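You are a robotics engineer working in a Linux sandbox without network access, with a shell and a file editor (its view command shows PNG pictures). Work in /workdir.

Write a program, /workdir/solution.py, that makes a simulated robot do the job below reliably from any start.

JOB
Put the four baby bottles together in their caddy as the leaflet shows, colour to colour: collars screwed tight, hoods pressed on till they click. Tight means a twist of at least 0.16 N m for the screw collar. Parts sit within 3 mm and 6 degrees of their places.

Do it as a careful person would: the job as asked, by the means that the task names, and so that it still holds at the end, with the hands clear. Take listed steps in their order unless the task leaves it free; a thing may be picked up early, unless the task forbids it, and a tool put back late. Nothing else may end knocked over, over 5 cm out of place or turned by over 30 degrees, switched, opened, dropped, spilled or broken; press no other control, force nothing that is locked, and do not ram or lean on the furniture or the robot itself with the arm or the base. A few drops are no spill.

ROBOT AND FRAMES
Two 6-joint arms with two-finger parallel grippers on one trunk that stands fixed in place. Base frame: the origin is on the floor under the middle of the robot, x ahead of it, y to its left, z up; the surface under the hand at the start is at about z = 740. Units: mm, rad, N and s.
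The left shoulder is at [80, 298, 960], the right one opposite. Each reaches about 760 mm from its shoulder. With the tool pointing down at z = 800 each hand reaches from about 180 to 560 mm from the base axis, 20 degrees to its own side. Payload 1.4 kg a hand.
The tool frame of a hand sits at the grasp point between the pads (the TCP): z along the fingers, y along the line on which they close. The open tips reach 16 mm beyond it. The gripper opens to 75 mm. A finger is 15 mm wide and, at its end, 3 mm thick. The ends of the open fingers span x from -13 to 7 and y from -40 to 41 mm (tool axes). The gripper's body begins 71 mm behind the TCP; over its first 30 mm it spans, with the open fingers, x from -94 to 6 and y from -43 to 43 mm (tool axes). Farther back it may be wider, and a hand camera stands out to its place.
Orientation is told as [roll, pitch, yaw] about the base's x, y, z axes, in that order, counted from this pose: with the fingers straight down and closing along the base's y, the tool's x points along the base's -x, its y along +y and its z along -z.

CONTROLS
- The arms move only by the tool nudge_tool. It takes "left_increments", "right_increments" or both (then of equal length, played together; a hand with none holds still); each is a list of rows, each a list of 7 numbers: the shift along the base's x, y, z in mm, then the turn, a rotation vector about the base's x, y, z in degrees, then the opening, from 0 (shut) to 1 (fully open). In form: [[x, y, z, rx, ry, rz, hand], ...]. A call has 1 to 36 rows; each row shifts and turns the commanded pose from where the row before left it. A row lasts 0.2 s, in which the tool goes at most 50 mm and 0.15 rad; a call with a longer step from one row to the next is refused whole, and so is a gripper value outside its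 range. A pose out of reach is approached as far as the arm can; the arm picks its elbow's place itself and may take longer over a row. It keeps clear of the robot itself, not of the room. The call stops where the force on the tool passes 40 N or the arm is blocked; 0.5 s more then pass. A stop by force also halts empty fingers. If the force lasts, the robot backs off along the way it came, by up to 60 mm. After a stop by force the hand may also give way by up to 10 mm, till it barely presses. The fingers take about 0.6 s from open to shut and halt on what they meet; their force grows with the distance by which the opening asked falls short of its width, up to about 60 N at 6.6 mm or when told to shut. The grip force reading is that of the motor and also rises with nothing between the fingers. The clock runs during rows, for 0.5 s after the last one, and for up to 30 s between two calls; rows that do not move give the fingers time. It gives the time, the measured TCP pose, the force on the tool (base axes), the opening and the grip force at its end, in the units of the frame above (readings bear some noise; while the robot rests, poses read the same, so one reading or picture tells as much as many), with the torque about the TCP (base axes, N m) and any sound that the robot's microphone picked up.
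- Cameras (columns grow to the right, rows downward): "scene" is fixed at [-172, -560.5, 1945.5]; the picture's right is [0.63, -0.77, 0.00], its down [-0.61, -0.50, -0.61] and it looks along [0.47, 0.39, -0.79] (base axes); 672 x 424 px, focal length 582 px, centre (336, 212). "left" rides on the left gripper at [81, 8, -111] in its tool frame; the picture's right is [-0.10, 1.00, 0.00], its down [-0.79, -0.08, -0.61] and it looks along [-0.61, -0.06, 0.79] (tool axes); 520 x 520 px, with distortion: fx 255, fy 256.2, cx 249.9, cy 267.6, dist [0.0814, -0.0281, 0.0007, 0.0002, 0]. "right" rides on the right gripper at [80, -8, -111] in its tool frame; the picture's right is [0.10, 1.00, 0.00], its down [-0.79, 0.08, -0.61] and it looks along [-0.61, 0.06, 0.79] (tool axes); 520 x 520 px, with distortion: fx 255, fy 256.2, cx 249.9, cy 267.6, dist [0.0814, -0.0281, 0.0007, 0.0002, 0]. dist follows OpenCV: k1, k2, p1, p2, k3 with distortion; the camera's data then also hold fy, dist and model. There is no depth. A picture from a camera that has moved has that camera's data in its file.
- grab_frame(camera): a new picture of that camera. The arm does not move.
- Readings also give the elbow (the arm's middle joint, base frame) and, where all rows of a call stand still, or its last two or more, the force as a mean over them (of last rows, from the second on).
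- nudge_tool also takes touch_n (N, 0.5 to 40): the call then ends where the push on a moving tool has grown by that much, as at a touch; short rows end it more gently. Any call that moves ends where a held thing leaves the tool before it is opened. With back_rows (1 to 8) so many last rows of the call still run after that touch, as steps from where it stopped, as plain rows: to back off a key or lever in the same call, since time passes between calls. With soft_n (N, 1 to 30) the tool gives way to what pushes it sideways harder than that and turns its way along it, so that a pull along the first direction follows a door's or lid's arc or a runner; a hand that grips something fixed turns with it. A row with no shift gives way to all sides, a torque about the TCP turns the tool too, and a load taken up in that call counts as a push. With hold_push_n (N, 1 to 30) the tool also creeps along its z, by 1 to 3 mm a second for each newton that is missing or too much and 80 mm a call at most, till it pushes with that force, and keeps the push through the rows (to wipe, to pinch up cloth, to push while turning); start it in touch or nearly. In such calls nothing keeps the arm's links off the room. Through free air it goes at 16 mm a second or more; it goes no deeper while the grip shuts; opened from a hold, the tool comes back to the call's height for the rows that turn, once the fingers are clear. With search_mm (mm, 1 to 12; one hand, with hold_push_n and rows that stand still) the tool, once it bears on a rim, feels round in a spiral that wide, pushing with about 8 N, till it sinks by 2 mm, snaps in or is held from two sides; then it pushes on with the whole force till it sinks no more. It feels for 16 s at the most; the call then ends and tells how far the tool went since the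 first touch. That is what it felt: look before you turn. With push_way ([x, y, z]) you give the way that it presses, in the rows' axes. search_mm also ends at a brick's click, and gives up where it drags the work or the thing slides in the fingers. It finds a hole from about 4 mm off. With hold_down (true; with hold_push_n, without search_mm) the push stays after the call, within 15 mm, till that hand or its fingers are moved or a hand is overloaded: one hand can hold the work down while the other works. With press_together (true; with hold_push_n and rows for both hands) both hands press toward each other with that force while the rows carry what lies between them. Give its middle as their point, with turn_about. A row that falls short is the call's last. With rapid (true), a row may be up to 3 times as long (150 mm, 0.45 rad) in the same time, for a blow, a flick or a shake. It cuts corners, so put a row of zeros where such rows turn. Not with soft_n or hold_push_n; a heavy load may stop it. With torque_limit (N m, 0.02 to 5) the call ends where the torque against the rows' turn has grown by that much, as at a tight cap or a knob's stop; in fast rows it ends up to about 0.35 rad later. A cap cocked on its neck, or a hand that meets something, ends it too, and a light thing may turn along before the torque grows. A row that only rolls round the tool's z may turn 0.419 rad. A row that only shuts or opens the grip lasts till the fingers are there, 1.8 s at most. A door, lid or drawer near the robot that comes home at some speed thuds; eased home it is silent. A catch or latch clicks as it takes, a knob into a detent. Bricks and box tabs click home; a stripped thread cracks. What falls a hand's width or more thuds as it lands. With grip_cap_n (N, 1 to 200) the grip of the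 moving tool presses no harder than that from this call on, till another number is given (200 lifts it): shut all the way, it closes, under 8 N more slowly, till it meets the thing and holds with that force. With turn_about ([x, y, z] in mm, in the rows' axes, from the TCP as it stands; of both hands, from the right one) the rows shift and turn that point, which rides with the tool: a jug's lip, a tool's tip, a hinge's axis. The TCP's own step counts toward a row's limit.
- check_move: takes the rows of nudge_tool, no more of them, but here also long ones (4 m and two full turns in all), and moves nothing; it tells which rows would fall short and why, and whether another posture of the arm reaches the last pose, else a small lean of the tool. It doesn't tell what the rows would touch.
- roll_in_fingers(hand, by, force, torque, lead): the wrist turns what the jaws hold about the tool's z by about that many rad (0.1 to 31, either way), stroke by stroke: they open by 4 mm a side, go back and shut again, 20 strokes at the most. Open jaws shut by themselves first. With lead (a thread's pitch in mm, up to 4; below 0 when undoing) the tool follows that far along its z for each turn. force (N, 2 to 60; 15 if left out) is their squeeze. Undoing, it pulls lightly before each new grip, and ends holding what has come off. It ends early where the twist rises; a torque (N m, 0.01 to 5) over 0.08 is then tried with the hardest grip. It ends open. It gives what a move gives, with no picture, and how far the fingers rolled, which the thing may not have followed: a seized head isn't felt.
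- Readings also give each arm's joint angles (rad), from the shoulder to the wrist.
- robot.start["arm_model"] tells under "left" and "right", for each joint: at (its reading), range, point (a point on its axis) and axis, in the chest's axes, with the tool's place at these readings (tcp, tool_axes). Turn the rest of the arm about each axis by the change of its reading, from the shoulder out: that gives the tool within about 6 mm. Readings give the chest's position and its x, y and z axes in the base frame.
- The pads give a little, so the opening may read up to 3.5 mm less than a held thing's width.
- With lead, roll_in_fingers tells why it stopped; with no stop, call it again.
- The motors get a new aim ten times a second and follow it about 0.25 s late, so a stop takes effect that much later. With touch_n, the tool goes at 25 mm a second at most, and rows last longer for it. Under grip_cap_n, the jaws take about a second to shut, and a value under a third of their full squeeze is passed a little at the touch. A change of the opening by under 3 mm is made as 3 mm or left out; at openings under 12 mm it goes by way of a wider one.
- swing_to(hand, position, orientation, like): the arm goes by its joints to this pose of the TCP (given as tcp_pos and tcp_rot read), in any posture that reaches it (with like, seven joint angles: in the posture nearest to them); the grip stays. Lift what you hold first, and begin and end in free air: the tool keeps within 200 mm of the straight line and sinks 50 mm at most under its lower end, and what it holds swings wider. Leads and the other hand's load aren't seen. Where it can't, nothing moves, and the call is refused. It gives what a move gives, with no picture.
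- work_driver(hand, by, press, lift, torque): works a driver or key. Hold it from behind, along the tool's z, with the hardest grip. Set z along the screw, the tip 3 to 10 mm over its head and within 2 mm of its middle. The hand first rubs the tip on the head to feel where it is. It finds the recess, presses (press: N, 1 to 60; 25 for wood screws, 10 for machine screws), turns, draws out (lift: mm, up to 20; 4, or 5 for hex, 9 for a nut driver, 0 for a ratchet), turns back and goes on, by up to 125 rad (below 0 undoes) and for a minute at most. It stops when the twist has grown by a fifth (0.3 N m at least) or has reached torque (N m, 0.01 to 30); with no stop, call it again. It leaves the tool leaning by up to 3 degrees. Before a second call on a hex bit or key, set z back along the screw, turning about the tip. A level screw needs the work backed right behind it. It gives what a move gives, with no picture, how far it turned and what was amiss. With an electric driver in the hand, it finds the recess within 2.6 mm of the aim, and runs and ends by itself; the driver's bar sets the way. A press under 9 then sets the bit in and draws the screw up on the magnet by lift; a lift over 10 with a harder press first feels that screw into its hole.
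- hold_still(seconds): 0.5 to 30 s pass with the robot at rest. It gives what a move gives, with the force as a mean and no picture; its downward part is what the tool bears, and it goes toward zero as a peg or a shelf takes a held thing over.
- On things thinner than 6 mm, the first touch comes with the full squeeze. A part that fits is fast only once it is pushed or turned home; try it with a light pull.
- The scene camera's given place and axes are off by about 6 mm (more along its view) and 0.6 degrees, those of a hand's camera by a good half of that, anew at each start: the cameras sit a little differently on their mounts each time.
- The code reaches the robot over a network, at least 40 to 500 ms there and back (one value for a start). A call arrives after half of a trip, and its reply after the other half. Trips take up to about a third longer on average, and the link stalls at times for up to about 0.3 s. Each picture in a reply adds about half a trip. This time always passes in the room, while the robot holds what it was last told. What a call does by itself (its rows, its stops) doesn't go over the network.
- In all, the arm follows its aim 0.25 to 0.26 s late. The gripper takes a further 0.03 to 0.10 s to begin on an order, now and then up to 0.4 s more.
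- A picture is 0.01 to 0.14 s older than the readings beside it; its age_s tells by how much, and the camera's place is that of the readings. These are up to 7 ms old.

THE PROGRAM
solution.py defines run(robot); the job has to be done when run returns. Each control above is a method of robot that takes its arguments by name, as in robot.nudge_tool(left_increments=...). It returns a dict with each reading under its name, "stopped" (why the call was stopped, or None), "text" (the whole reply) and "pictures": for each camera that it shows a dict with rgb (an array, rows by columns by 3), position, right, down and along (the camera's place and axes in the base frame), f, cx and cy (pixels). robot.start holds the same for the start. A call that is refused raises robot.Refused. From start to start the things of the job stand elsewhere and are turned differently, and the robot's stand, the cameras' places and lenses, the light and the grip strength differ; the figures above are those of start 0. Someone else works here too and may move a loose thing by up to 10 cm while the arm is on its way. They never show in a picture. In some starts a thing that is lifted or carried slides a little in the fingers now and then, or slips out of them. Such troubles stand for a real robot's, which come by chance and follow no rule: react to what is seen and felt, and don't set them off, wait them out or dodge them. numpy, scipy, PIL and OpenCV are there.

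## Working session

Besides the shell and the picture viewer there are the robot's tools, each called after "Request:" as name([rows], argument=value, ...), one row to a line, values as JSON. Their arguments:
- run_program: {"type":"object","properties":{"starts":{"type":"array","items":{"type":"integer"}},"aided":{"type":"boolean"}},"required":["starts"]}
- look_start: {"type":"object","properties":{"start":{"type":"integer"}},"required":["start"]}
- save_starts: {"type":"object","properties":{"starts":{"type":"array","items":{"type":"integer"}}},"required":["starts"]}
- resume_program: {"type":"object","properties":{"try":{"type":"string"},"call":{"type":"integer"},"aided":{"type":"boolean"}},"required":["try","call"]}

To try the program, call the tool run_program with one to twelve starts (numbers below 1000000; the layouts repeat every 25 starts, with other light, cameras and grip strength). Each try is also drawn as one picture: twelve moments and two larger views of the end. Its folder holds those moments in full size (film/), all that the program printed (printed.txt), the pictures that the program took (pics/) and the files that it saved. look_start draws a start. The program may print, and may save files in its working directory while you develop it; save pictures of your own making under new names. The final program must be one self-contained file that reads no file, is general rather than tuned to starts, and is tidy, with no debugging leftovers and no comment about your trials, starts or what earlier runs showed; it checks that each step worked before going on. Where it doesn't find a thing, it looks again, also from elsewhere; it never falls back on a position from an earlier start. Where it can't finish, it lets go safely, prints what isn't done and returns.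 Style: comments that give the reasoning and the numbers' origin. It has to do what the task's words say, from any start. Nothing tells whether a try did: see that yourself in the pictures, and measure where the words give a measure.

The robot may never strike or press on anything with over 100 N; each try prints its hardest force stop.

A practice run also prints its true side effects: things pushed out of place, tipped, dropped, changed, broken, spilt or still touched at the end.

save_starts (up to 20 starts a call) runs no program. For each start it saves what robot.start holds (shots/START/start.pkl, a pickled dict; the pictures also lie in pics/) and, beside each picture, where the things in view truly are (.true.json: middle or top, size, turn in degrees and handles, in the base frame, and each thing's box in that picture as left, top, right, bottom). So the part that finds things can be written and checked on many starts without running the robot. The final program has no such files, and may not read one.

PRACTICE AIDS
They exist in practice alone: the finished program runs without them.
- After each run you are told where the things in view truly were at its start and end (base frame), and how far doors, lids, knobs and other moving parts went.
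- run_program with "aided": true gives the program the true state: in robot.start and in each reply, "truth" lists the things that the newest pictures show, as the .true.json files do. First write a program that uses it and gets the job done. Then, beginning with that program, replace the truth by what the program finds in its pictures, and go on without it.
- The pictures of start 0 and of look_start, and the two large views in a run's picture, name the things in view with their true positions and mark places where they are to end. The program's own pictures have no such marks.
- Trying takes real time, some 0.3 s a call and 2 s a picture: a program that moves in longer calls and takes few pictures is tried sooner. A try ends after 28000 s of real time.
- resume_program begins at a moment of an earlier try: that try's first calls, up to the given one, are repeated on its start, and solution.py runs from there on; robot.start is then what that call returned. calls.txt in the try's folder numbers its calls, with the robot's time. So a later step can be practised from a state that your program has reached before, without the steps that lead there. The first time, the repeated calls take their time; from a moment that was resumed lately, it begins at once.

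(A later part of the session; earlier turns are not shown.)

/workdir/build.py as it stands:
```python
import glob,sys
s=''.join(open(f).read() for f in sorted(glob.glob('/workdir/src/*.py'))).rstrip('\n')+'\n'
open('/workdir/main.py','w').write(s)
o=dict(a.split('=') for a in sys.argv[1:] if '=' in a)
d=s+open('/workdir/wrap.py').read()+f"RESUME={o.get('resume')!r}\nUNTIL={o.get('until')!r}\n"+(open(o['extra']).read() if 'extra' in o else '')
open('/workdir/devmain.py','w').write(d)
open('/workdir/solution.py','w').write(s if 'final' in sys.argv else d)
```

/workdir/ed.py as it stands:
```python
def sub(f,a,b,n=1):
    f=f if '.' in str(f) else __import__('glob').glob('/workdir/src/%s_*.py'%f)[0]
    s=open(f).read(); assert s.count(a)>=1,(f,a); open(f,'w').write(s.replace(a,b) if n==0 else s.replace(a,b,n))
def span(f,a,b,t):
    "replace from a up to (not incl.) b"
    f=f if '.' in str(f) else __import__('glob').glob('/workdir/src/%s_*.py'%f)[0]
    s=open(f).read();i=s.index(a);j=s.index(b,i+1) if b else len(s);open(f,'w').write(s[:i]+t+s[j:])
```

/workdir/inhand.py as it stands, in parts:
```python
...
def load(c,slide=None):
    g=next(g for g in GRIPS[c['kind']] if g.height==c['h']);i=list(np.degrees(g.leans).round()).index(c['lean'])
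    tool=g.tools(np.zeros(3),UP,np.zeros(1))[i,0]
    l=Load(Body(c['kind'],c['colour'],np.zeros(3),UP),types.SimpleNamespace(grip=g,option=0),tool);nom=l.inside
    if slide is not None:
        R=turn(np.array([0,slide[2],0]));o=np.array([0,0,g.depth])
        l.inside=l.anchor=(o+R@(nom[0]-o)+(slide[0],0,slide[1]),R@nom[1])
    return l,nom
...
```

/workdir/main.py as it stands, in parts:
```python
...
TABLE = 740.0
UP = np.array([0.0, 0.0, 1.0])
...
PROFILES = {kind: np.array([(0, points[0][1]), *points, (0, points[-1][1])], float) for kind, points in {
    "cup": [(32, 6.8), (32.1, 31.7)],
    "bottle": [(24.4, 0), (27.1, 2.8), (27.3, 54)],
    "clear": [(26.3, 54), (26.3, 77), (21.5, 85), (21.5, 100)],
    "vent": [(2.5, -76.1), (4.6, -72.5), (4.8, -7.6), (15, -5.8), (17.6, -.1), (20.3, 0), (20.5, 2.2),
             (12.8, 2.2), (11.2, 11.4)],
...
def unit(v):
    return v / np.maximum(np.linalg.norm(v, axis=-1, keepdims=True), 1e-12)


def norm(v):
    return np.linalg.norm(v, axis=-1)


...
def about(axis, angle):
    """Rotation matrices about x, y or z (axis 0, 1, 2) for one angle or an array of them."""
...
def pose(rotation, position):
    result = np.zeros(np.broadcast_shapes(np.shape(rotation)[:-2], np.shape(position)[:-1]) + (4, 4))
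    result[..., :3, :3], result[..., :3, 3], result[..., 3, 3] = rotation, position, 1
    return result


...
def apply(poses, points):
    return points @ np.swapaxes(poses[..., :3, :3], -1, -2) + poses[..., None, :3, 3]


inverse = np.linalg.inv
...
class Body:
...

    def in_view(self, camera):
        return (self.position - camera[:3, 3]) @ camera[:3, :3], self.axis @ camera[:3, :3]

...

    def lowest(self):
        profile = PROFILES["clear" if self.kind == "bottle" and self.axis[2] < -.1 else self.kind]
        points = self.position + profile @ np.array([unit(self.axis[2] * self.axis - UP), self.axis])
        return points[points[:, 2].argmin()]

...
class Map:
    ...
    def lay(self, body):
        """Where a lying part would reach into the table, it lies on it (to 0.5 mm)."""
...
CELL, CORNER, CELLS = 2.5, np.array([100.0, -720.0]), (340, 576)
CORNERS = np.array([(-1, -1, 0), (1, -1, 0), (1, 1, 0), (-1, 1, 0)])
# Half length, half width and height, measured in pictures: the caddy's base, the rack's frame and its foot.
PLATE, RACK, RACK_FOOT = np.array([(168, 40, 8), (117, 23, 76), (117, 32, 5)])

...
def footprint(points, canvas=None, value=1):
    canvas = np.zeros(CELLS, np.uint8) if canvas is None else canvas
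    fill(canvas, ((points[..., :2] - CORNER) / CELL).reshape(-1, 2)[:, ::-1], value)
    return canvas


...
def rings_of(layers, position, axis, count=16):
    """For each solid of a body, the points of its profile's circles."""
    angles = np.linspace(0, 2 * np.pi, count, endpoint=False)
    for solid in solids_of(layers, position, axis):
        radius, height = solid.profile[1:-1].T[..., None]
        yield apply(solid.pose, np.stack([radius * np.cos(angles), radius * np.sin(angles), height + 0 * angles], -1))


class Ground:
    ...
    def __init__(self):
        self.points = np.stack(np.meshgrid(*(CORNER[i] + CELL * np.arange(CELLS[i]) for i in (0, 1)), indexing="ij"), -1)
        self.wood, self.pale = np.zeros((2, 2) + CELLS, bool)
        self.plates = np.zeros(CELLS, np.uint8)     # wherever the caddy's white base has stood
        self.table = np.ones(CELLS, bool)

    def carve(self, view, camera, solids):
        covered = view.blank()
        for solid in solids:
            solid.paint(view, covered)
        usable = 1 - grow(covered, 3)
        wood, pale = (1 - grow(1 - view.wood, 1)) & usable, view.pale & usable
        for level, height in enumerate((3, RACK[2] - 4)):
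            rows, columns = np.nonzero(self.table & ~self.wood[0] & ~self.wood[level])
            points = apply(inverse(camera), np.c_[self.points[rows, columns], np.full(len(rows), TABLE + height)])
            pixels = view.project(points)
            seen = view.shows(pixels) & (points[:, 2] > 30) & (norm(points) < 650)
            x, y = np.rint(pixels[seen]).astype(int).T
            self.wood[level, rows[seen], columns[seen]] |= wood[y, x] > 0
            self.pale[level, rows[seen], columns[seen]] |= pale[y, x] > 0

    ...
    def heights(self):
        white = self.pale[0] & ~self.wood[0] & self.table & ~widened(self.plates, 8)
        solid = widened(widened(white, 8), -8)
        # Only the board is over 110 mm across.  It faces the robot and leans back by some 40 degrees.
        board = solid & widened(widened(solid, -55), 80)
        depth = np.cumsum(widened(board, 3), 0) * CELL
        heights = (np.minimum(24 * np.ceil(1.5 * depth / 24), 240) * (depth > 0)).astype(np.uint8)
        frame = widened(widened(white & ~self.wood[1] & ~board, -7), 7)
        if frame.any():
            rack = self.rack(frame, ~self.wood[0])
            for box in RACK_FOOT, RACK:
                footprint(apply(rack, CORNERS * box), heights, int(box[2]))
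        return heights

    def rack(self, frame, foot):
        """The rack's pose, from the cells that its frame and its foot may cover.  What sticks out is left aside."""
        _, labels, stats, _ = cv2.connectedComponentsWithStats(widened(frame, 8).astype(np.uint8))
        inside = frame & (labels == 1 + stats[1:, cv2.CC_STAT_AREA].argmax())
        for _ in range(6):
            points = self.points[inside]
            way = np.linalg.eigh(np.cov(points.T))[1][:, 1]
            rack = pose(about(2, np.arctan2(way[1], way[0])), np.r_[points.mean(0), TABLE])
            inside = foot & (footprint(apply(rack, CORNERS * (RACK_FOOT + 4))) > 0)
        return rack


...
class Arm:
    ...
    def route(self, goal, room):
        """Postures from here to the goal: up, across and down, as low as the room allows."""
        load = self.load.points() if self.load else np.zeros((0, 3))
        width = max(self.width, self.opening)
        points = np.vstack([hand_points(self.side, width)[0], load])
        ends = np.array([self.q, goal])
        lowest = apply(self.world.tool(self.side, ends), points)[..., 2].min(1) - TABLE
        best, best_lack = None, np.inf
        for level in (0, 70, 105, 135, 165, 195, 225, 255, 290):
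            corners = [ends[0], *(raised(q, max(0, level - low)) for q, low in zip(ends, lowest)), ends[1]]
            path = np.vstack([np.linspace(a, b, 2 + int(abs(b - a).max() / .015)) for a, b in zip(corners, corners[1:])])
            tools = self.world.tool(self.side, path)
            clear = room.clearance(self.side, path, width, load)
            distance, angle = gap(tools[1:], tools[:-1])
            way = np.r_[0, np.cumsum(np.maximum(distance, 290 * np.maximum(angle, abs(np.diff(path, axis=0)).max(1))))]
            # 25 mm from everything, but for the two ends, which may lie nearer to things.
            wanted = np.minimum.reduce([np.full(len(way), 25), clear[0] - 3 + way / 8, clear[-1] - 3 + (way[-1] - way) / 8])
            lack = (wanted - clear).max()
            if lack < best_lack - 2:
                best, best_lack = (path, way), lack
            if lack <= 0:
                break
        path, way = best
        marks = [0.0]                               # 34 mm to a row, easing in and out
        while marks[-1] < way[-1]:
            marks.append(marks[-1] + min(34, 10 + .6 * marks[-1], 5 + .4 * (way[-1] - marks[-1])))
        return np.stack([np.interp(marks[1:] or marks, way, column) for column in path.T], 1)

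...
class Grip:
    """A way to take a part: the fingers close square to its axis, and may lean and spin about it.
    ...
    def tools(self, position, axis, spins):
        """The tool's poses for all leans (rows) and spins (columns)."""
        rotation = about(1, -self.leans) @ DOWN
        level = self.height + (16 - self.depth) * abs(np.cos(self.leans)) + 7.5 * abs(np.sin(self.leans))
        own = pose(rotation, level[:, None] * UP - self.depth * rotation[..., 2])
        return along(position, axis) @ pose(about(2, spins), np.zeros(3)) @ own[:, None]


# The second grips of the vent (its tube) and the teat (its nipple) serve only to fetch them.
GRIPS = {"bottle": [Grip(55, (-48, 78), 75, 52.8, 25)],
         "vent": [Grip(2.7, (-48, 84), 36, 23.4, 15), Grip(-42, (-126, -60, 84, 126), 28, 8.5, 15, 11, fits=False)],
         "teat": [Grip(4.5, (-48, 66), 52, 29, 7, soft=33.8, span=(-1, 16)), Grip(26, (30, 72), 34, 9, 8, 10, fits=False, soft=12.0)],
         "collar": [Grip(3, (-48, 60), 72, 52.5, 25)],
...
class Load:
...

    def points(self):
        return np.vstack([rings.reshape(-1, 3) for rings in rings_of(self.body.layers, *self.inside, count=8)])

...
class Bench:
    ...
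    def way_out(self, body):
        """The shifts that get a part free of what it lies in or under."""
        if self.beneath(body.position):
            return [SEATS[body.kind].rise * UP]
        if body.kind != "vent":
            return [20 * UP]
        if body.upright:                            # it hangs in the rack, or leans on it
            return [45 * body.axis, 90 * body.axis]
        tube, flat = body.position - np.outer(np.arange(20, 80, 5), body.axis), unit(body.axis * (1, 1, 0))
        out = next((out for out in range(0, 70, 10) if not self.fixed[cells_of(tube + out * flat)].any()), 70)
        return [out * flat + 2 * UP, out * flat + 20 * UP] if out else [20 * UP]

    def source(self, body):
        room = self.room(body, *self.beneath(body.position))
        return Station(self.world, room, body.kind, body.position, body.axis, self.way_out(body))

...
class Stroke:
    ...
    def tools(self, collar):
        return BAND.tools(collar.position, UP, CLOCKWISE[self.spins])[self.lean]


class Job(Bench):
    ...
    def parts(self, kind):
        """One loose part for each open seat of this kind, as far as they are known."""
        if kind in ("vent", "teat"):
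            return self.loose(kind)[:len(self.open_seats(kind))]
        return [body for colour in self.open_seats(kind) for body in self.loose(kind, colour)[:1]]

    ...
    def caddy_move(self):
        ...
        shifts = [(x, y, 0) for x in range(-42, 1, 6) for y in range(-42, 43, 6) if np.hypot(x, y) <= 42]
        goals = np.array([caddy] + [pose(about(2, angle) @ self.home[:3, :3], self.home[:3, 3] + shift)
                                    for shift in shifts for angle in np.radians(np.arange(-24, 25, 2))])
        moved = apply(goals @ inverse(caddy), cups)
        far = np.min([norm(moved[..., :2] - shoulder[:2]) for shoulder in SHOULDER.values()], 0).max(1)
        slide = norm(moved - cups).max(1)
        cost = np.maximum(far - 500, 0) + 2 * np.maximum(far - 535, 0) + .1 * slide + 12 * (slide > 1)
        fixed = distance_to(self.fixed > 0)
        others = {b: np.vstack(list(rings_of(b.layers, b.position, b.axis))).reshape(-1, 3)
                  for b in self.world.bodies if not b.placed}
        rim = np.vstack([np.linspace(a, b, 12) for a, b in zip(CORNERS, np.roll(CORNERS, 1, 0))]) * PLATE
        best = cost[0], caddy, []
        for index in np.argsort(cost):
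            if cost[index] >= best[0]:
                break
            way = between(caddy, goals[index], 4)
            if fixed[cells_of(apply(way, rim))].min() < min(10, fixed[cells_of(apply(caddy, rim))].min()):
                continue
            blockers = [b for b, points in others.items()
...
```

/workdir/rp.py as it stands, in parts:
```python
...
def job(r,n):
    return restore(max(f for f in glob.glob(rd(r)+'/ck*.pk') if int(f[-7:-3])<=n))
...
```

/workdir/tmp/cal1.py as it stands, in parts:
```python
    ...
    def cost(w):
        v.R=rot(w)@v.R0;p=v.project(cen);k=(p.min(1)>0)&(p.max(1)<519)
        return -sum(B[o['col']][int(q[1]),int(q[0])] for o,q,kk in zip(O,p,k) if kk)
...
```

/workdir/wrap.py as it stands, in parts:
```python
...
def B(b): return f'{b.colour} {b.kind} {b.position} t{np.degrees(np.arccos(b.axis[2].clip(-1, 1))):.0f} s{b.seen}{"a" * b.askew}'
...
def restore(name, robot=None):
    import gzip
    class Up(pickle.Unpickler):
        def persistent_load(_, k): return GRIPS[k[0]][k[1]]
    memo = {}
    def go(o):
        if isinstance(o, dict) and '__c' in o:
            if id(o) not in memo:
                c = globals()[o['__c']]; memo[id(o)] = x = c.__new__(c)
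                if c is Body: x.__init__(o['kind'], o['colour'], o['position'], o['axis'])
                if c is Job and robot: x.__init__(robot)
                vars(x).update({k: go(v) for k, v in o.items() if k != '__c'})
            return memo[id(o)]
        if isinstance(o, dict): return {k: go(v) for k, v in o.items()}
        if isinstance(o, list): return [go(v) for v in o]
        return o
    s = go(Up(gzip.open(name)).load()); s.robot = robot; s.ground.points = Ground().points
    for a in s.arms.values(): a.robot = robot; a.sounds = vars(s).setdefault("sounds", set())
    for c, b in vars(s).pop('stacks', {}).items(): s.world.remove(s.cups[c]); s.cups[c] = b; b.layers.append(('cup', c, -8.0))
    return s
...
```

View /workdir/tmp/a.png

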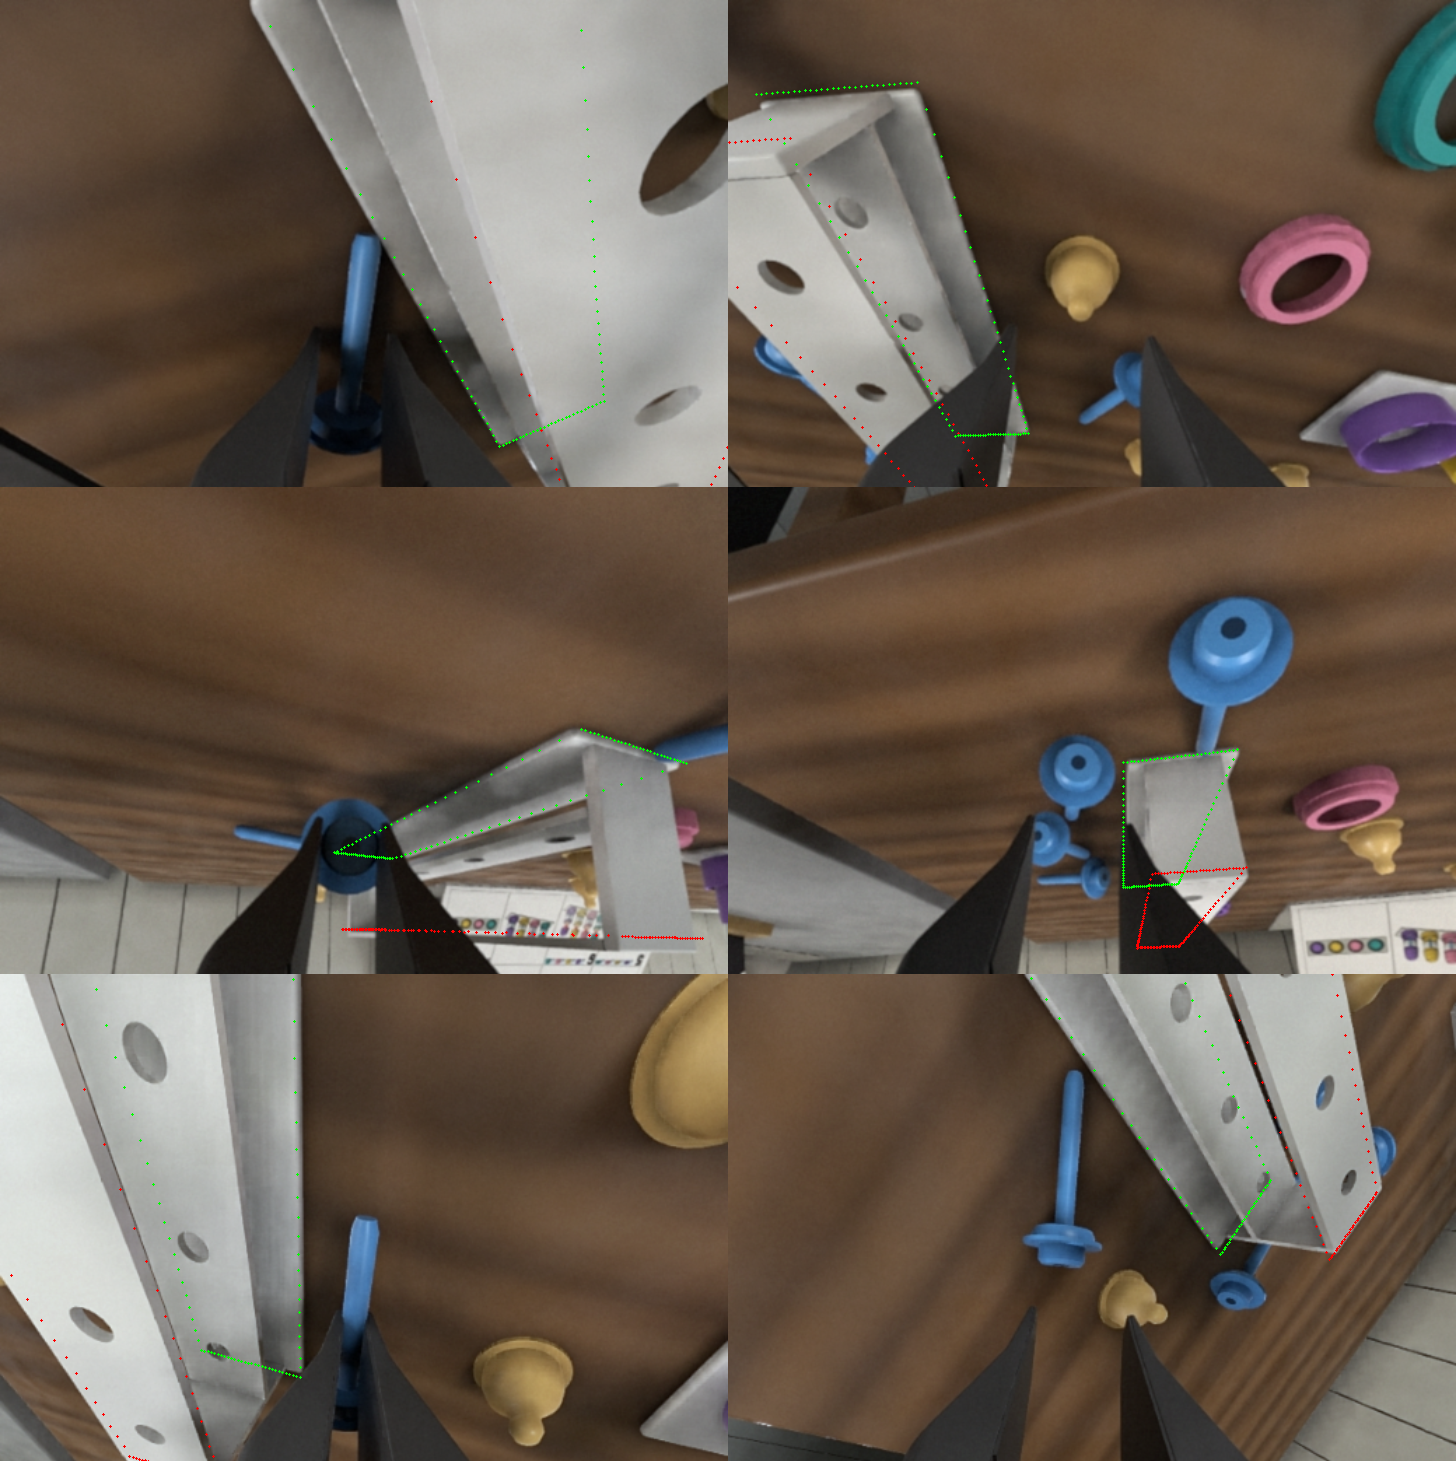

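```bash
cd /workdir && cat > tmp/e.py <<'E'
from ed import *
sub(4,'(117, 23, 76), (117, 32, 5)','(116, 23, 80), (116, 33, 5)')
sub(4,'RACK[2] - 4','RACK[2] - 8')
sub(4,'''        self.table = np.ones(CELLS, bool)
''','''        self.table = np.ones(CELLS, bool)
        self.rack = np.eye(4)                       # its pose; under the robot till it is seen
''')
sub(4,'''            rack = self.rack(frame, ~self.wood[0])
            for box in RACK_FOOT, RACK:
                footprint(apply(rack, CORNERS * box), heights, int(box[2]))
''','''            self.fit_rack(frame, ~self.wood[0])
            for box in RACK_FOOT, RACK:
                footprint(apply(self.rack, CORNERS * box), heights, int(box[2]))
''')
sub(4,'''    def rack(self, frame, foot):
        """The rack's pose, from the cells that its frame and its foot may cover.  What sticks out is left aside."""''','''    def fit_rack(self, frame, foot):
        """Lay the rack over the cells that its frame and its foot may cover.  What sticks out is left aside."""''')
sub(4,'''            rack = pose(about(2, np.arctan2(way[1], way[0])), np.r_[points.mean(0), TABLE])
            inside = foot & (footprint(apply(rack, CORNERS * (RACK_FOOT + 4))) > 0)
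        return rack
''','''            self.rack = pose(about(2, np.arctan2(way[1], way[0])), np.r_[points.mean(0), TABLE])
            inside = foot & (footprint(apply(self.rack, CORNERS * (RACK_FOOT + 4))) > 0)

    def off_rack(self, points):
        """The shortest level shifts from the rack's frame to these points."""
        own = apply(inverse(self.rack), points) * (1, 1, 0)
        return (own - own.clip(-RACK, RACK)) @ self.rack[:3, :3].T
''')
span(7,'''        if body.kind != "vent":
            return [20 * UP]''','''    def source(''','''        if body.kind == "vent" and body.upright:    # it hangs in the rack, or leans on it
            return [45 * body.axis, 90 * body.axis]
        points, away = body.points(), unit(self.ground.off_rack(body.position[None])[0])
        out = next((out for out in range(0, 80, 5) if norm(self.ground.off_rack(points + out * away)).min() > 6), 0)
        return [out * away + 4 * UP, out * away + 20 * UP] if out else [20 * UP]

''')
sub(3,'''    def lowest(self):''','''    def points(self, place=None):
        """Points over its surface, where it is or at another position and axis."""
        return np.vstack([rings.reshape(-1, 3) for rings in rings_of(self.layers, *place or (self.position, self.axis), 12)])

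    def lowest(self):''')
sub(8,'''        others = {b: np.vstack(list(rings_of(b.layers, b.position, b.axis))).reshape(-1, 3)
                  for b in self.world.bodies if not b.placed}
''','''        others = {b: b.points() for b in self.world.bodies if not b.placed}
''')
span(6,'''    def points(self):
        return np.vstack([rings''','''    def in_view''','')
sub(5,'load = self.load.points() if self.load','load = self.load.body.points(self.load.inside) if self.load')
sub(6,'''         "vent": [Grip(2.7, (-48, 84), 36, 23.4, 15), Grip(-42, (-126, -60, 84, 126), 28, 8.5, 15, 11, fits=False)],
''','''         "vent": [Grip(2.7, (-48, 84), 36, 23.4, 15), Grip(-27, (-132, -78), 21, 8.5, 15, 11, fits=False),
                  Grip(-46, (-126, -48, 78, 126), 22, 8.5, 15, 11, fits=False)],
''')
sub(6,"# The second grips of the vent (its tube) and the teat (its nipple) serve only to fetch them.","# The further grips of the vent (its tube) and the teat (its nipple) serve only to fetch them.")
E
./py tmp/e.py; python3 build.py; cat > tmp/t.py <<'E'
from rp import *
# self-collision of the tube grips
prof=PROFILES['vent'];dense=np.vstack([np.linspace(a,b,12) for a,b in zip(prof,prof[1:])]);dense=dense[dense[:,0]>5.2]
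pts=np.vstack([np.c_[s*k*np.sqrt(dense[:,0]**2-4.3**2),0*dense[:,0],dense[:,1]] for s in(1,-1) for k in (1,.5,0)])
for h in (-27,-46,-60):
    g=Grip(h,(-144,-36,36,144),20,8,8,11);T=g.tools(np.zeros(3),UP,np.zeros(1))[:,0];p=apply(inverse(T),pts)
    d=np.maximum.reduce([p[...,0]-7.5,p[...,2]-16,(-7.5-.645*(16-p[...,2])-p[...,0])*.84]).min(1)
    print(h,*[f'{np.degrees(a):.0f}:{x:.0f}' for a,x in zip(g.leans,d)])
j=job('044_start6',210);j.fixed=j.ground.heights()
for b in j.parts('vent'):
    j.world.lay(b);s=j.source(b);print(B(b),j.way_out(b),[c.cost.min().round(1) for c in s.choices])
for s in range(8):
    a=job(f'044_start{s}',60).ground.heights();b=job(f'044_start{s}',2000).ground.heights();print(s,(a>80).sum(),(b>80).sum(),(a==24).sum(),((a>0)&(b==0)).sum(),((b>0)&(a==0)).sum())
E
sed -i 's/    for c, b in vars(s).pop/    vars(s.ground).setdefault("rack", np.eye(4))\n&/' wrap.py; python3 build.py; ./py tmp/t.py
```

```text
-27 -144:2 -138:2 -132:2 -126:1 -120:2 -114:1 -108:2 -102:3 -96:4 -90:5 -84:4 -78:2 -72:-0 -66:-2 -60:-4 -54:-6 -48:-8 -42:-10 -36:-13 36:-17 42:-16 48:-15 54:-15 60:-16 66:-16 72:-13 78:-10 84:-8 90:-5 96:-4 102:-2 108:-1 114:1 120:1 126:2 132:2 138:2 144:3
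-46 -144:16 -138:15 -132:15 -126:15 -120:15 -114:17 -108:18 -102:21 -96:23 -90:24 -84:23 -78:21 -72:18 -66:15 -60:12 -54:9 -48:6 -42:3 -36:-1 36:-20 42:-20 48:-18 54:-14 60:-10 66:-5 72:-1 78:3 84:7 90:11 96:13 102:16 108:18 114:20 120:20 126:20 132:20 138:19 144:19
-60 -144:26 -138:25 -132:25 -126:25 -120:26 -114:28 -108:31 -102:34 -96:36 -90:38 -84:36 -78:34 -72:31 -66:28 -60:24 -54:21 -48:17 -42:12 -36:7 36:-24 42:-20 48:-15 54:-9 60:-3 66:2 72:8 78:13 84:18 90:22 96:26 102:29 108:31 114:33 120:34 126:34 132:33 138:32 144:32
blue vent [ 280.39 -492.42  759.52] t78 s10 [array([ 0.,  0., 20.])] [np.float64(inf), np.float64(inf), np.float64(inf), np.float64(inf), np.float64(0.0), np.float64(0.0)]
blue vent [ 559.09 -396.56  759.21] t78 s13 [array([ 0.,  0., 20.])] [np.float64(inf), np.float64(inf), np.float64(inf), np.float64(2.6), np.float64(inf), np.float64(0.9)]
blue vent [ 342.73 -376.32  759.71] t79 s8 [array([0.38, 9.99, 4.  ]), array([ 0.38,  9.99, 20.  ])] [np.float64(inf), np.float64(3.0), np.float64(inf), np.float64(inf), np.float64(inf), np.float64(inf)]
0 11089 10677 1137 487 83
1 11039 10807 1091 270 33
2 14282 13811 1203 464 46
3 18367 17942 1185 407 58
4 16623 16515 1208 131 60
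5 13182 12638 1266 1053 25
6 18882 18873 1257 16 4
7 16814 16224 1178 969 43
```

```bash
cd /workdir && sed -i 's/Grip(-27, (-132, -78)/Grip(-28, (-132, -78)/; s/Grip(-46, (-126, -48, 78, 126)/Grip(-46, (-126, -48, 84, 126)/' src/6_plan.py && python3 build.py && cat > tmp/t.py <<'E'
from rp import *
j=job('044_start3',1097)
for b in j.world.bodies:print(B(b),'last',b.last-j.world.looks,b.layers if b.placed else '')
E
./py tmp/t.py | cut -c1-150; W=170 ./lg 044_start3 1000 1100 'seated|TROUB|take|hood.*hood' | tail -22; sed -n 1,140p src/2_vision.py
```

```text
purple bottle [ 519.6  -137.51  747.88] t0 s119 last -1 [('bottle', 'purple', 0.0), ('cup', 'purple', -8.0), ('collar', 'purple', 89.5), ('hood', 'pur
teal bottle [506.98 108.27 747.9 ] t1 s109 last -1 [('bottle', 'teal', 0.0), ('cup', 'teal', -8.0), ('teat', 'tan', 101.5), ('collar', 'teal', 89.5)]
pink bottle [511.72  25.62 747.75] t0 s113 last -13 [('bottle', 'pink', 0.0), ('cup', 'pink', -8.0), ('teat', 'tan', 101.5), ('collar', 'pink', 89.5)]
yellow bottle [515.15 -56.59 747.9 ] t0 s128 last 0 [('bottle', 'yellow', 0.0), ('cup', 'yellow', -8.0), ('collar', 'yellow', 89.5), ('hood', 'yellow'
teal hood [502.82 110.75 850.37] t21 s13a last 0 
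teal hood [531.47 120.97 849.96] t55 s1a last -21 
pink hood [511.64  33.21 861.29] t128 s2a last 0 
pink hood [610.87  44.59 740.01] t0 s1 last 0 
1097 2322 seated False [-4.2 2.5 102.5] teal hood [502.8 110.7 850.4] t21 s13a
1097 2322 seated False [-0.1 7.6 113.5] pink hood [511.6 33.2 861.3] t128 s2a
1097 2322 TROUBLE there is no way to bring the teal hood
1097 2322 seated False [-4.2 2.5 102.5] teal hood [502.8 110.7 850.4] t21 s13a
1097 2322 seated False [-0.1 7.6 113.5] pink hood [511.6 33.2 861.3] t128 s2a
1097 2322 TROUBLE there is no way to bring the teal hood
1097 2322 seated False [-4.2 2.5 102.5] teal hood [502.8 110.7 850.4] t21 s13a
1097 2322 seated False [-0.1 7.6 113.5] pink hood [511.6 33.2 861.3] t128 s2a
1097 2322 TROUBLE there is no way to bring the teal hood
1097 2322 seated False [-4.2 2.5 102.5] teal hood [502.8 110.7 850.4] t21 s13a
1097 2322 seated False [-0.1 7.6 113.5] pink hood [511.6 33.2 861.3] t128 s2a
1097 2322 TROUBLE there is no way to bring the teal hood
1097 2322 seated False [-4.2 2.5 102.5] teal hood [502.8 110.7 850.4] t21 s13a
1097 2322 seated False [-0.1 7.6 113.5] pink hood [511.6 33.2 861.3] t128 s2a
1097 2322 TROUBLE there is no way to bring the teal hood
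1097 2322 seated False [-4.2 2.5 102.5] teal hood [502.8 110.7 850.4] t21 s13a
1097 2322 seated False [-0.1 7.6 113.5] pink hood [511.6 33.2 861.3] t128 s2a
1097 2322 TROUBLE there is no way to bring the teal hood
1097 2322 seated False [-4.2 2.5 102.5] teal hood [502.8 110.7 850.4] t21 s13a
1097 2322 seated False [-0.1 7.6 113.5] pink hood [511.6 33.2 861.3] t128 s2a
1097 2322 TROUBLE there is no way to bring the teal hood
1097 2322 TROUBLE too many tries went wrong

# --------------------------------------------------------------------------- pictures

# The hand cameras as the task gives them: place, and the picture's right and viewing way.
MOUNT = {side: pose(np.c_[right, cross(way, right), way], (80.5, 7.7 * sign, -110.5))
         for side, sign in SIDE.items()
         for right, way in [(unit(np.array([-.098 * sign, .9952, 0])), unit(np.array([-.609, -.06 * sign, .791])))]}
ROWS = 348                                          # under this row the gripper fills the picture
# A finger's outline as its camera sees it: x, depth behind the gripping face, z (tool axes).
FINGER = np.array([(-41, 0, -36.2), (-7.1, 0, 14.8), (6.5, 0, 14.8), (6.5, 2.7, 14.8), (9.4, 5.8, -15.7),
                   (9.4, 21.2, -52.5), (9.4, 23, -67)])


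def finger_outline(sign, width):
    return FINGER * (1, sign, 1) + (0, sign * width / 2, 0)


def sample(image, pixels):
    pixels = pixels.astype(np.float32)
    return cv2.remap(image, pixels[..., 0], pixels[..., 1], cv2.INTER_LINEAR, borderMode=cv2.BORDER_REPLICATE)


def grow(mask, pixels):
    return cv2.dilate(mask, cv2.getStructuringElement(cv2.MORPH_ELLIPSE, (2 * pixels + 1,) * 2))


def fill(canvas, pixels, value=1):
    """Paint the convex hull of these picture points, to a sixteenth of a pixel."""
    hull = cv2.convexHull(np.rint(np.clip(pixels, -2000, 2000) * 16).astype(np.int32))
    cv2.fillConvexPoly(canvas, hull, value, shift=4)


class View:
    """A hand camera's picture with its lens and colour masks.  Points are in the camera's axes."""

    def __init__(self, picture):
        image = picture["rgb"].astype(np.float32)
        grey = image[425:515, 170:340].reshape(-1, 3).mean(0)       # the gripper's housing
        self.image = np.ascontiguousarray(image[:ROWS] * (grey.mean() / grey), np.float32)
        hsv = cv2.cvtColor(cv2.GaussianBlur(self.image, (0, 0), .7) / 255, cv2.COLOR_RGB2HSV)
        hue, saturation, value = cv2.split(hsv)
        self.masks, self.soft = {}, {}
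        for colour, (h0, h1, s0, s1, v0) in BANDS.items():
            mask = (hue > h0) & (hue < h1) & (saturation > s0) & (saturation <= s1) & (value > v0)
            self.masks[colour] = cv2.morphologyEx(mask.astype(np.uint8), cv2.MORPH_OPEN, np.ones((3, 3), np.uint8))
            self.soft[colour] = cv2.GaussianBlur(self.masks[colour].astype(np.float32), (0, 0), .8)
        self.pale = ((saturation < .22) & (value > .2)).astype(np.uint8)
        self.wood = ((hue > 12) & (hue < 34) & (saturation > .25) & (value > .1)).astype(np.uint8)
        self.focal = np.array([picture["f"], picture["fy"]], float)
        self.centre = np.array([picture["cx"], picture["cy"]], float)
        self.dist = np.array(picture["dist"], float)
        self.hidden = self.blank()
        self.squeeze = np.zeros(3)                  # the line along which a soft part is squeezed

    def blank(self):
        return np.zeros(self.image.shape[:2], np.uint8)

    def project(self, points):
        flat = points[..., :2] / np.maximum(points[..., 2:], 1.0)
        x, y = flat[..., 0], flat[..., 1]
        r2 = np.minimum(x * x + y * y, 2.6)         # the lens formula folds back beyond the corners
        k1, k2, p1, p2 = self.dist[:4]
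        gain = 1 + k1 * r2 + k2 * r2 * r2
        return np.stack([x * gain + 2 * p1 * x * y + p2 * (r2 + 2 * x * x),
                         y * gain + 2 * p2 * x * y + p1 * (r2 + 2 * y * y)], -1) * self.focal + self.centre

    def squeezed(self, mount, share):
        """This view for a soft part that the fingers have squeezed to a share of its width."""
        view, warp = copy.copy(self), inverse(mount) @ np.diag([1, share, 1, 1]) @ mount
        view.project, view.squeeze = lambda points: self.project(apply(warp, points)), mount[1, :3]
        return view

    def rays(self, pixels):
        pixels = np.asarray(pixels, float)
        rays = np.concatenate([(pixels - self.centre) / self.focal, np.ones(pixels.shape[:-1] + (1,))], -1)
        for _ in range(4):
            rays[..., :2] += (pixels - self.project(rays)) / self.focal
        return rays

    def hide_fingers(self, mount, width):
        self.hidden = self.blank()
        for sign in (-1, 1):
            corners = finger_outline(sign, width)
            pixels = self.project(apply(inverse(mount), np.vstack([corners, corners[0] + (0, 0, -40)])))
            fill(self.hidden, pixels[[0, 1, 2, 3, 4]])
            fill(self.hidden, pixels[[0, 4, 5, 6, 7]])
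        self.hidden = grow(self.hidden, 3)

    def shows(self, pixels):
        """Which picture points lie inside the picture and beside the fingers."""
        x, y = pixels[..., 0], pixels[..., 1]
        rows, columns = self.hidden.shape
        inside = (x > 3) & (y > 3) & (x < columns - 4) & (y < rows - 4)
        return inside & (self.hidden[(y * inside + .5).astype(int), (x * inside + .5).astype(int)] == 0)


def find_mount(side, views, width):
    """Where the camera truly sits on its hand, from the fingers' edges.

    The fingers stand still in the pictures while the room moves, so the mean picture shows
    them sharp and dark against an even ground.
    """
    view = views[0]
    red = cv2.GaussianBlur(np.mean([v.image[..., 0] for v in views], 0), (0, 0), .8)
    points, ways, signs = [], [], []
    for sign in (-1, 1):
        corners = finger_outline(sign, width)
        for a, b, count in zip(corners, corners[1:], (14, 5, 3, 8, 10)):
            points.append(a + np.linspace(.15, .85, count)[:, None] * (b - a))
            ways.append(np.tile(unit(b - a), (count, 1)))
            signs += [sign] * count
    points, ways, signs = np.vstack(points), np.vstack(ways), np.array(signs)[:, None]

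    def mount(x):
        return pose(turn(x[3:]) @ MOUNT[side][:3, :3], MOUNT[side][:3, 3] + x[:3])

    def seen(x, points=points):
        return view.project(apply(inverse(mount(x)), points))

    spread = np.array([3, 3, 3, .006, .006, .006])   # the task's figures for a hand camera
    x = np.zeros(6)
    for reach in (16, 10, 5, 3, 2):
        pixels = seen(x)
        outward = unit(seen(x, points + ways) - pixels)[:, ::-1] * (1, -1) * signs
        steps = np.arange(-reach, reach + .1, .25)
        rise = np.maximum(np.diff(sample(red, pixels[:, None] + steps[:, None] * outward[:, None]), axis=1), 0) ** 4
        middles = steps[:-1] + .125
        rise *= abs(middles - middles[rise.argmax(1), None]) < 1.6
        edge = pixels + outward * (rise @ middles / (rise.sum(1) + 1e-9))[:, None]
        x = least_squares(lambda x: np.r_[((seen(x) - edge) * outward).sum(1) / (.12 * reach + .2), x / spread],
                          x, loss="soft_l1", x_scale=spread).x
    return mount(x)


# --------------------------------------------------------------------------- outlines

WHOLE = (-np.inf, np.inf)


class Solid:
```

```bash
cd /workdir && sed -n 140,355p src/2_vision.py
```

```text
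class Solid:
    """One part at a pose in the camera's axes."""

    def __init__(self, kind, colour, position, axis, span=WHOLE):
        self.kind, self.colour, self.profile = kind, colour, PROFILES[kind]
        self.span = span                            # the heights between which the part is plain to see
        self.pose = along(position, axis)
        self.eye = -position @ self.pose[:3, :3]    # the camera in the part's own axes
        bottom, top = self.profile[[0, -1], 1]
        self.middle = position + axis * (bottom + top) / 2
        self.size = np.hypot(RADIUS[kind], (top - bottom) / 2)

    def meets(self, rays, until=np.inf):
        """Which rays from the camera enter the solid before `until` times their length."""
        return self.meets_own(rays @ self.pose[:3, :3], until)

    def meets_own(self, rays, until=np.inf):
        # Along a ray, (distance from the axis)^2 - (a cone's radius)^2 is a parabola in t.
        lower, upper = self.profile[:-1], self.profile[1:]
        rising = upper[:, 1] - lower[:, 1] > 1e-6
        (r0, z0), (r1, z1), eye = lower[rising].T, upper[rising].T, self.eye
        vz = np.where(abs(rays[:, 2:]) < 1e-6, 1e-6, rays[:, 2:])
        t0, t1 = (z0 - eye[2]) / vz, (z1 - eye[2]) / vz
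        first, last = np.maximum(np.minimum(t0, t1), 0), np.minimum(np.maximum(t0, t1), until)
        slope = (r1 - r0) / (z1 - z0)
        radius, growth = r0 + slope * (eye[2] - z0), slope * vz
        a = (rays[:, :2] ** 2).sum(1)[:, None] - growth ** 2
        b = (rays[:, :2] @ eye[:2])[:, None] - radius * growth
        c = eye[:2] @ eye[:2] - radius ** 2
        vertex = np.clip(-b / np.where(abs(a) < 1e-9, 1e-9, a), first, last)
        least = np.minimum.reduce([(a * t + 2 * b) * t + c for t in (first, last, vertex)])
        return ((least < 0) & (first <= last)).any(1)

    def outline(self, step):
        """Points, about `step` apart, where the part's colour ends, and the outward normals there."""
        eye, profile = self.eye, self.profile
        off_axis, towards = np.hypot(eye[0], eye[1]), np.arctan2(eye[1], eye[0])

        def ring(radius, height, angles, tangent=None):
            c, s = np.cos(angles), np.sin(angles)
            points = np.stack([radius * c, radius * s, height + 0 * c], 1)
            way = np.stack([-s, c, 0 * c] if tangent is None else [tangent[0] * c, tangent[0] * s, tangent[1] + 0 * c], 1)
            normals = unit(cross(way, points - eye))
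            return points, normals * np.sign(normals[:, 0] * c + normals[:, 1] * s)[:, None]

        def circle(radius, height):
            count = max(8, int(2 * np.pi * radius / step))
            return ring(radius, height, towards + (np.arange(count) + .5) * 2 * np.pi / count)

        pieces = [circle(*corner) for corner in profile[1:-2 if self.kind == "bottle" else -1]]
        for (radius, height), (dr, dz) in zip(profile[1:-2], np.diff(profile[1:-1], axis=0)):
            grazing = (radius * dz + (eye[2] - height) * dr) / (off_axis * dz + 1e-9)
            if abs(grazing) < 1:                    # the two lines along which the view grazes a cone
                count = max(1, int(np.hypot(dr, dz) / step))
                share = np.tile((np.arange(count) + .5) / count, 2)
                angles = towards + np.repeat([-1, 1], count) * np.arccos(grazing)
                pieces.append(ring(radius + share * dr, height + share * dz, angles, (dr, dz)))
        points, normals = (np.vstack(piece) for piece in zip(*pieces))
        keep = ~self.meets_own(points + .12 * normals - eye)
        pieces = [(points[keep], normals[keep])]
        rims = RIMS.get(self.kind, [])
        for radius, height in rims:
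            points, normals = circle(radius, height)
            keep = np.full(len(points), eye[2] > height + 10)
            if len(rims) == 1:                      # the far half of the sleeve's top is behind the clear part
                keep = points[:, :2] @ eye[:2] > 1.15 * radius ** 2
                normals = -normals * np.sign(normals[:, 2:])
            for other_radius, other_height in rims:
                if other_height != height:          # of a hole, only what is seen through both rims
                    through = eye + (points - eye) * (other_height - eye[2]) / (height - eye[2])
                    keep &= norm(through[:, :2]) < other_radius
            pieces.append((points[keep], -normals[keep]))
        points, normals = (np.vstack(piece) for piece in zip(*pieces))
        keep = (points[:, 2] > self.span[0]) & (points[:, 2] < self.span[1])
        return apply(self.pose, points[keep]), normals[keep] @ self.pose[:3, :3].T

    def circles(self, view, circles):
        radius, height = np.array(circles).T[..., None]
        angles = np.linspace(0, 2 * np.pi, 28, endpoint=False)
        points = np.stack([radius * np.cos(angles), radius * np.sin(angles), height + 0 * angles], -1)
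        return view.project(apply(self.pose, points))

    def paint(self, view, canvas, value=1):
        rings = self.circles(view, self.profile[1:-1])
        for a, b, (_, top) in zip(rings, rings[1:], self.profile[2:]):
            if top > self.span[0]:
                fill(canvas, np.vstack([a, b]), value)

    def template(self, view):
        """The pixels that show the part's colour when nothing else is in the way."""
        canvas = view.blank()
        self.paint(view, canvas)
        if self.kind == "bottle" and self.eye[2] > 0:
            Solid("clear", None, self.pose[:3, 3], self.pose[:3, 2]).paint(view, canvas, 0)
        elif self.kind in RIMS and self.eye[2] > HEIGHT[self.kind]:
            upper, lower = view.blank(), view.blank()
            for hole, ring in zip((upper, lower), self.circles(view, RIMS[self.kind])):
                fill(hole, ring)
            canvas &= 1 - (upper & lower)
        return canvas & (1 - view.hidden)


def solids_of(layers, position, axis, span=WHOLE):
    """The solids of a part or a stack, given as layers of (kind, colour, height)."""
    layers = layers + [("clear", None, height) for kind, _, height in layers if kind == "bottle"]
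    return [Solid(kind, colour, position + height * axis, axis, span) for kind, colour, height in layers]


def open_outline(view, solid, others):
    """The outline of a solid without what is hidden or stands before its own colour."""
    distance = norm(solid.middle)
    points, normals = solid.outline(max(1.5, 2.5 * distance / view.focal[0]))
    keep = view.shows(view.project(points)) & (points[:, 2] > 20)
    points, normals = points[keep], normals[keep]
    inner, outer = (points + sign * 1.5 * distance / view.focal[0] * normals for sign in (-1, 1))
    hidden, alike, veiled = np.zeros((3, len(points)), bool)
    for other in others:
        apart = norm(unit(other.middle) - unit(solid.middle))
        if other is solid or not len(points) or apart > solid.size / distance + other.size / norm(other.middle):
            continue
        if other.kind == "clear" and solid.kind == "bottle" and norm(other.pose[:3, 3] - solid.pose[:3, 3]) < 1:
            veiled = other.meets(outer)             # the milky wall pales what lies behind the sleeve's top
            hidden |= other.meets(inner, 1 - 12 / distance)
            continue
        # 3 mm short of the point, so that a part does not hide what it touches.
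        hidden |= other.meets(inner, 1 - 3 / distance) | other.meets(outer, 1 - 3 / distance)
        if other.colour == solid.colour:
            alike |= other.meets(outer)
    keep = ~hidden & (veiled | ~alike)
    return points[keep], normals[keep]


def find_edges(view, colour, points, normals, reach):
    """How far (pixels) outside each outline point the colour ends; nan where it does not."""
    pixels = view.project(points)
    ways = view.project(points + .2 * normals) - pixels
    scale, ways = norm(ways) / .2, unit(ways)
    steps = np.arange(-reach, reach + .1, .5)
    inside = sample(view.soft[colour], pixels[:, None] + steps[:, None] * ways[:, None]) >= .5
    leaves = inside[:, :-1] & ~inside[:, 1:]
    offset = steps[np.where(leaves, abs(steps[:-1] + .25), np.inf).argmin(1)] + .25
    # The mask's border depends on the band; the steepest change of colour does not.
    near = np.arange(-2.5, 2.6, .5)
    for _ in range(2):
        line = sample(view.image, pixels[:, None] + (offset[:, None] + near)[..., None] * ways[:, None])
        contrast = line[:, -1] - line[:, 0]
        slope = np.maximum((np.diff(line, axis=1) * contrast[:, None]).sum(2), 0) ** 2
        offset = offset + np.clip(slope @ (near[:-1] + .25) / (slope.sum(1) + 1e-9), -1.5, 1.5)
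    found = leaves.any(1) & (norm(contrast) > 14) & view.shows(pixels + offset[:, None] * ways)
    return np.where(found, offset, np.nan), scale


class Sighting:
    """A fitted outline: the pose in the camera's axes and what it tells, as rows @ change = values.

    The change is a shift and a turn of the part; rows and values have unit noise.
    """

    def __init__(self, position, axis, rows, values, support, count):
        self.position, self.axis, self.rows, self.values = position, axis, rows, values
        self.support, self.count = support, count

    def blur(self, shift, tilt):
        """Allow for a shape that is known only to so many mm and rad."""
        own = np.linalg.cholesky(np.eye(5) + self.rows * np.repeat([shift, tilt], 3) ** 2 @ self.rows.T)
        self.rows, self.values = np.linalg.solve(own, self.rows), np.linalg.solve(own, self.values)

    def misfit(self, position, axis):
        return self.values - self.rows @ np.r_[position - self.position, swing(self.axis, axis)]


def sight(view, layers, position, axis, others, covariance, reach, span=WHOLE):
    """Fit a part's outline to the picture from a guess with this covariance; None if it is not there."""
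    start, stiffness = (position, axis), inverse(covariance)
    reaches = [r for r in (12, 9, 6, 4, 3) if r <= reach] + [2.5, 2]
    for step, reach in enumerate(reaches):
        if step % 2 == 0:                           # between these steps the points ride with the part
            solids = solids_of(layers, position, axis, span)
            # A cup's wall mirrors the white base, so it is used only while there is nothing better.
            outlines = [(s.colour, *open_outline(view, s, others + solids)) for s in solids
                        if s.colour and (s.kind != "cup" or len(layers) == 1)]
            outlines = [outline for outline in outlines if len(outline[1])]
            if sum(len(points) for _, points, _ in outlines) < 14:
                return None
        offsets, scale = np.hstack([find_edges(view, *outline, reach) for outline in outlines])
        found = np.isfinite(offsets)
        if found.sum() < 12:
            return None
        points, normals = (np.vstack(column)[found] for column in list(zip(*outlines))[1:])
        offsets, scale = offsets[found], scale[found]
        # Two more unknowns would else pass for nearness: blur widens the whole outline, and how far
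        # a soft part is squeezed is known only to 3 per cent.
        squeeze = (normals @ view.squeeze) * ((points - position) @ view.squeeze)
        rows = np.c_[np.c_[normals, cross(points - position, normals), squeeze] * scale[:, None], np.ones(len(scale))]
        prior = np.diag(np.r_[np.zeros(6), 1 / .03, 1 / np.hypot(.2, .1 * np.median(scale))] ** 2)
        prior[:6, :6] = stiffness
        drift = np.r_[position - start[0], swing(start[1], axis), 0, 0]
        change = np.zeros(8)
        for _ in range(3):
            # Neighbouring points err alike: an outline counts as 30 points of 0.4 px at the most.
            weights = min(1, 30 / len(rows)) / .4 ** 2 / (1 + ((offsets - rows @ change) / (reach / 3.5)) ** 2)
            information, pull = rows.T @ (rows * weights[:, None]), rows.T @ (weights * offsets)
            change = np.linalg.solve(information + prior, pull - prior @ drift)
        fitted, rotation = (position, axis), turn(change[3:6])
        outlines = [(c, (p - position) @ rotation.T + position + change[:3], n @ rotation.T) for c, p, n in outlines]
        position, axis = position + change[:3], rotation @ axis
    good = abs(offsets - rows @ change) < 1.1
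    ways = normals[good]
    if good.sum() < max(12, .5 * len(found)) or np.linalg.eigvalsh(ways.T @ ways)[1] < 1.5:
        return None
    share = information[:6, 6:] @ inverse((information + prior)[6:, 6:])
    strengths, directions = np.linalg.eigh(information[:6, :6] - share @ information[6:, :6])
    strengths, directions = np.sqrt(np.maximum(strengths[1:], 1e-9)), directions[:, 1:].T  # the spin is not seen
    return Sighting(*fitted, directions * strengths[:, None], directions @ (pull[:6] - share @ pull[6:]) / strengths,
                    good.sum() / len(found), good.sum())
```

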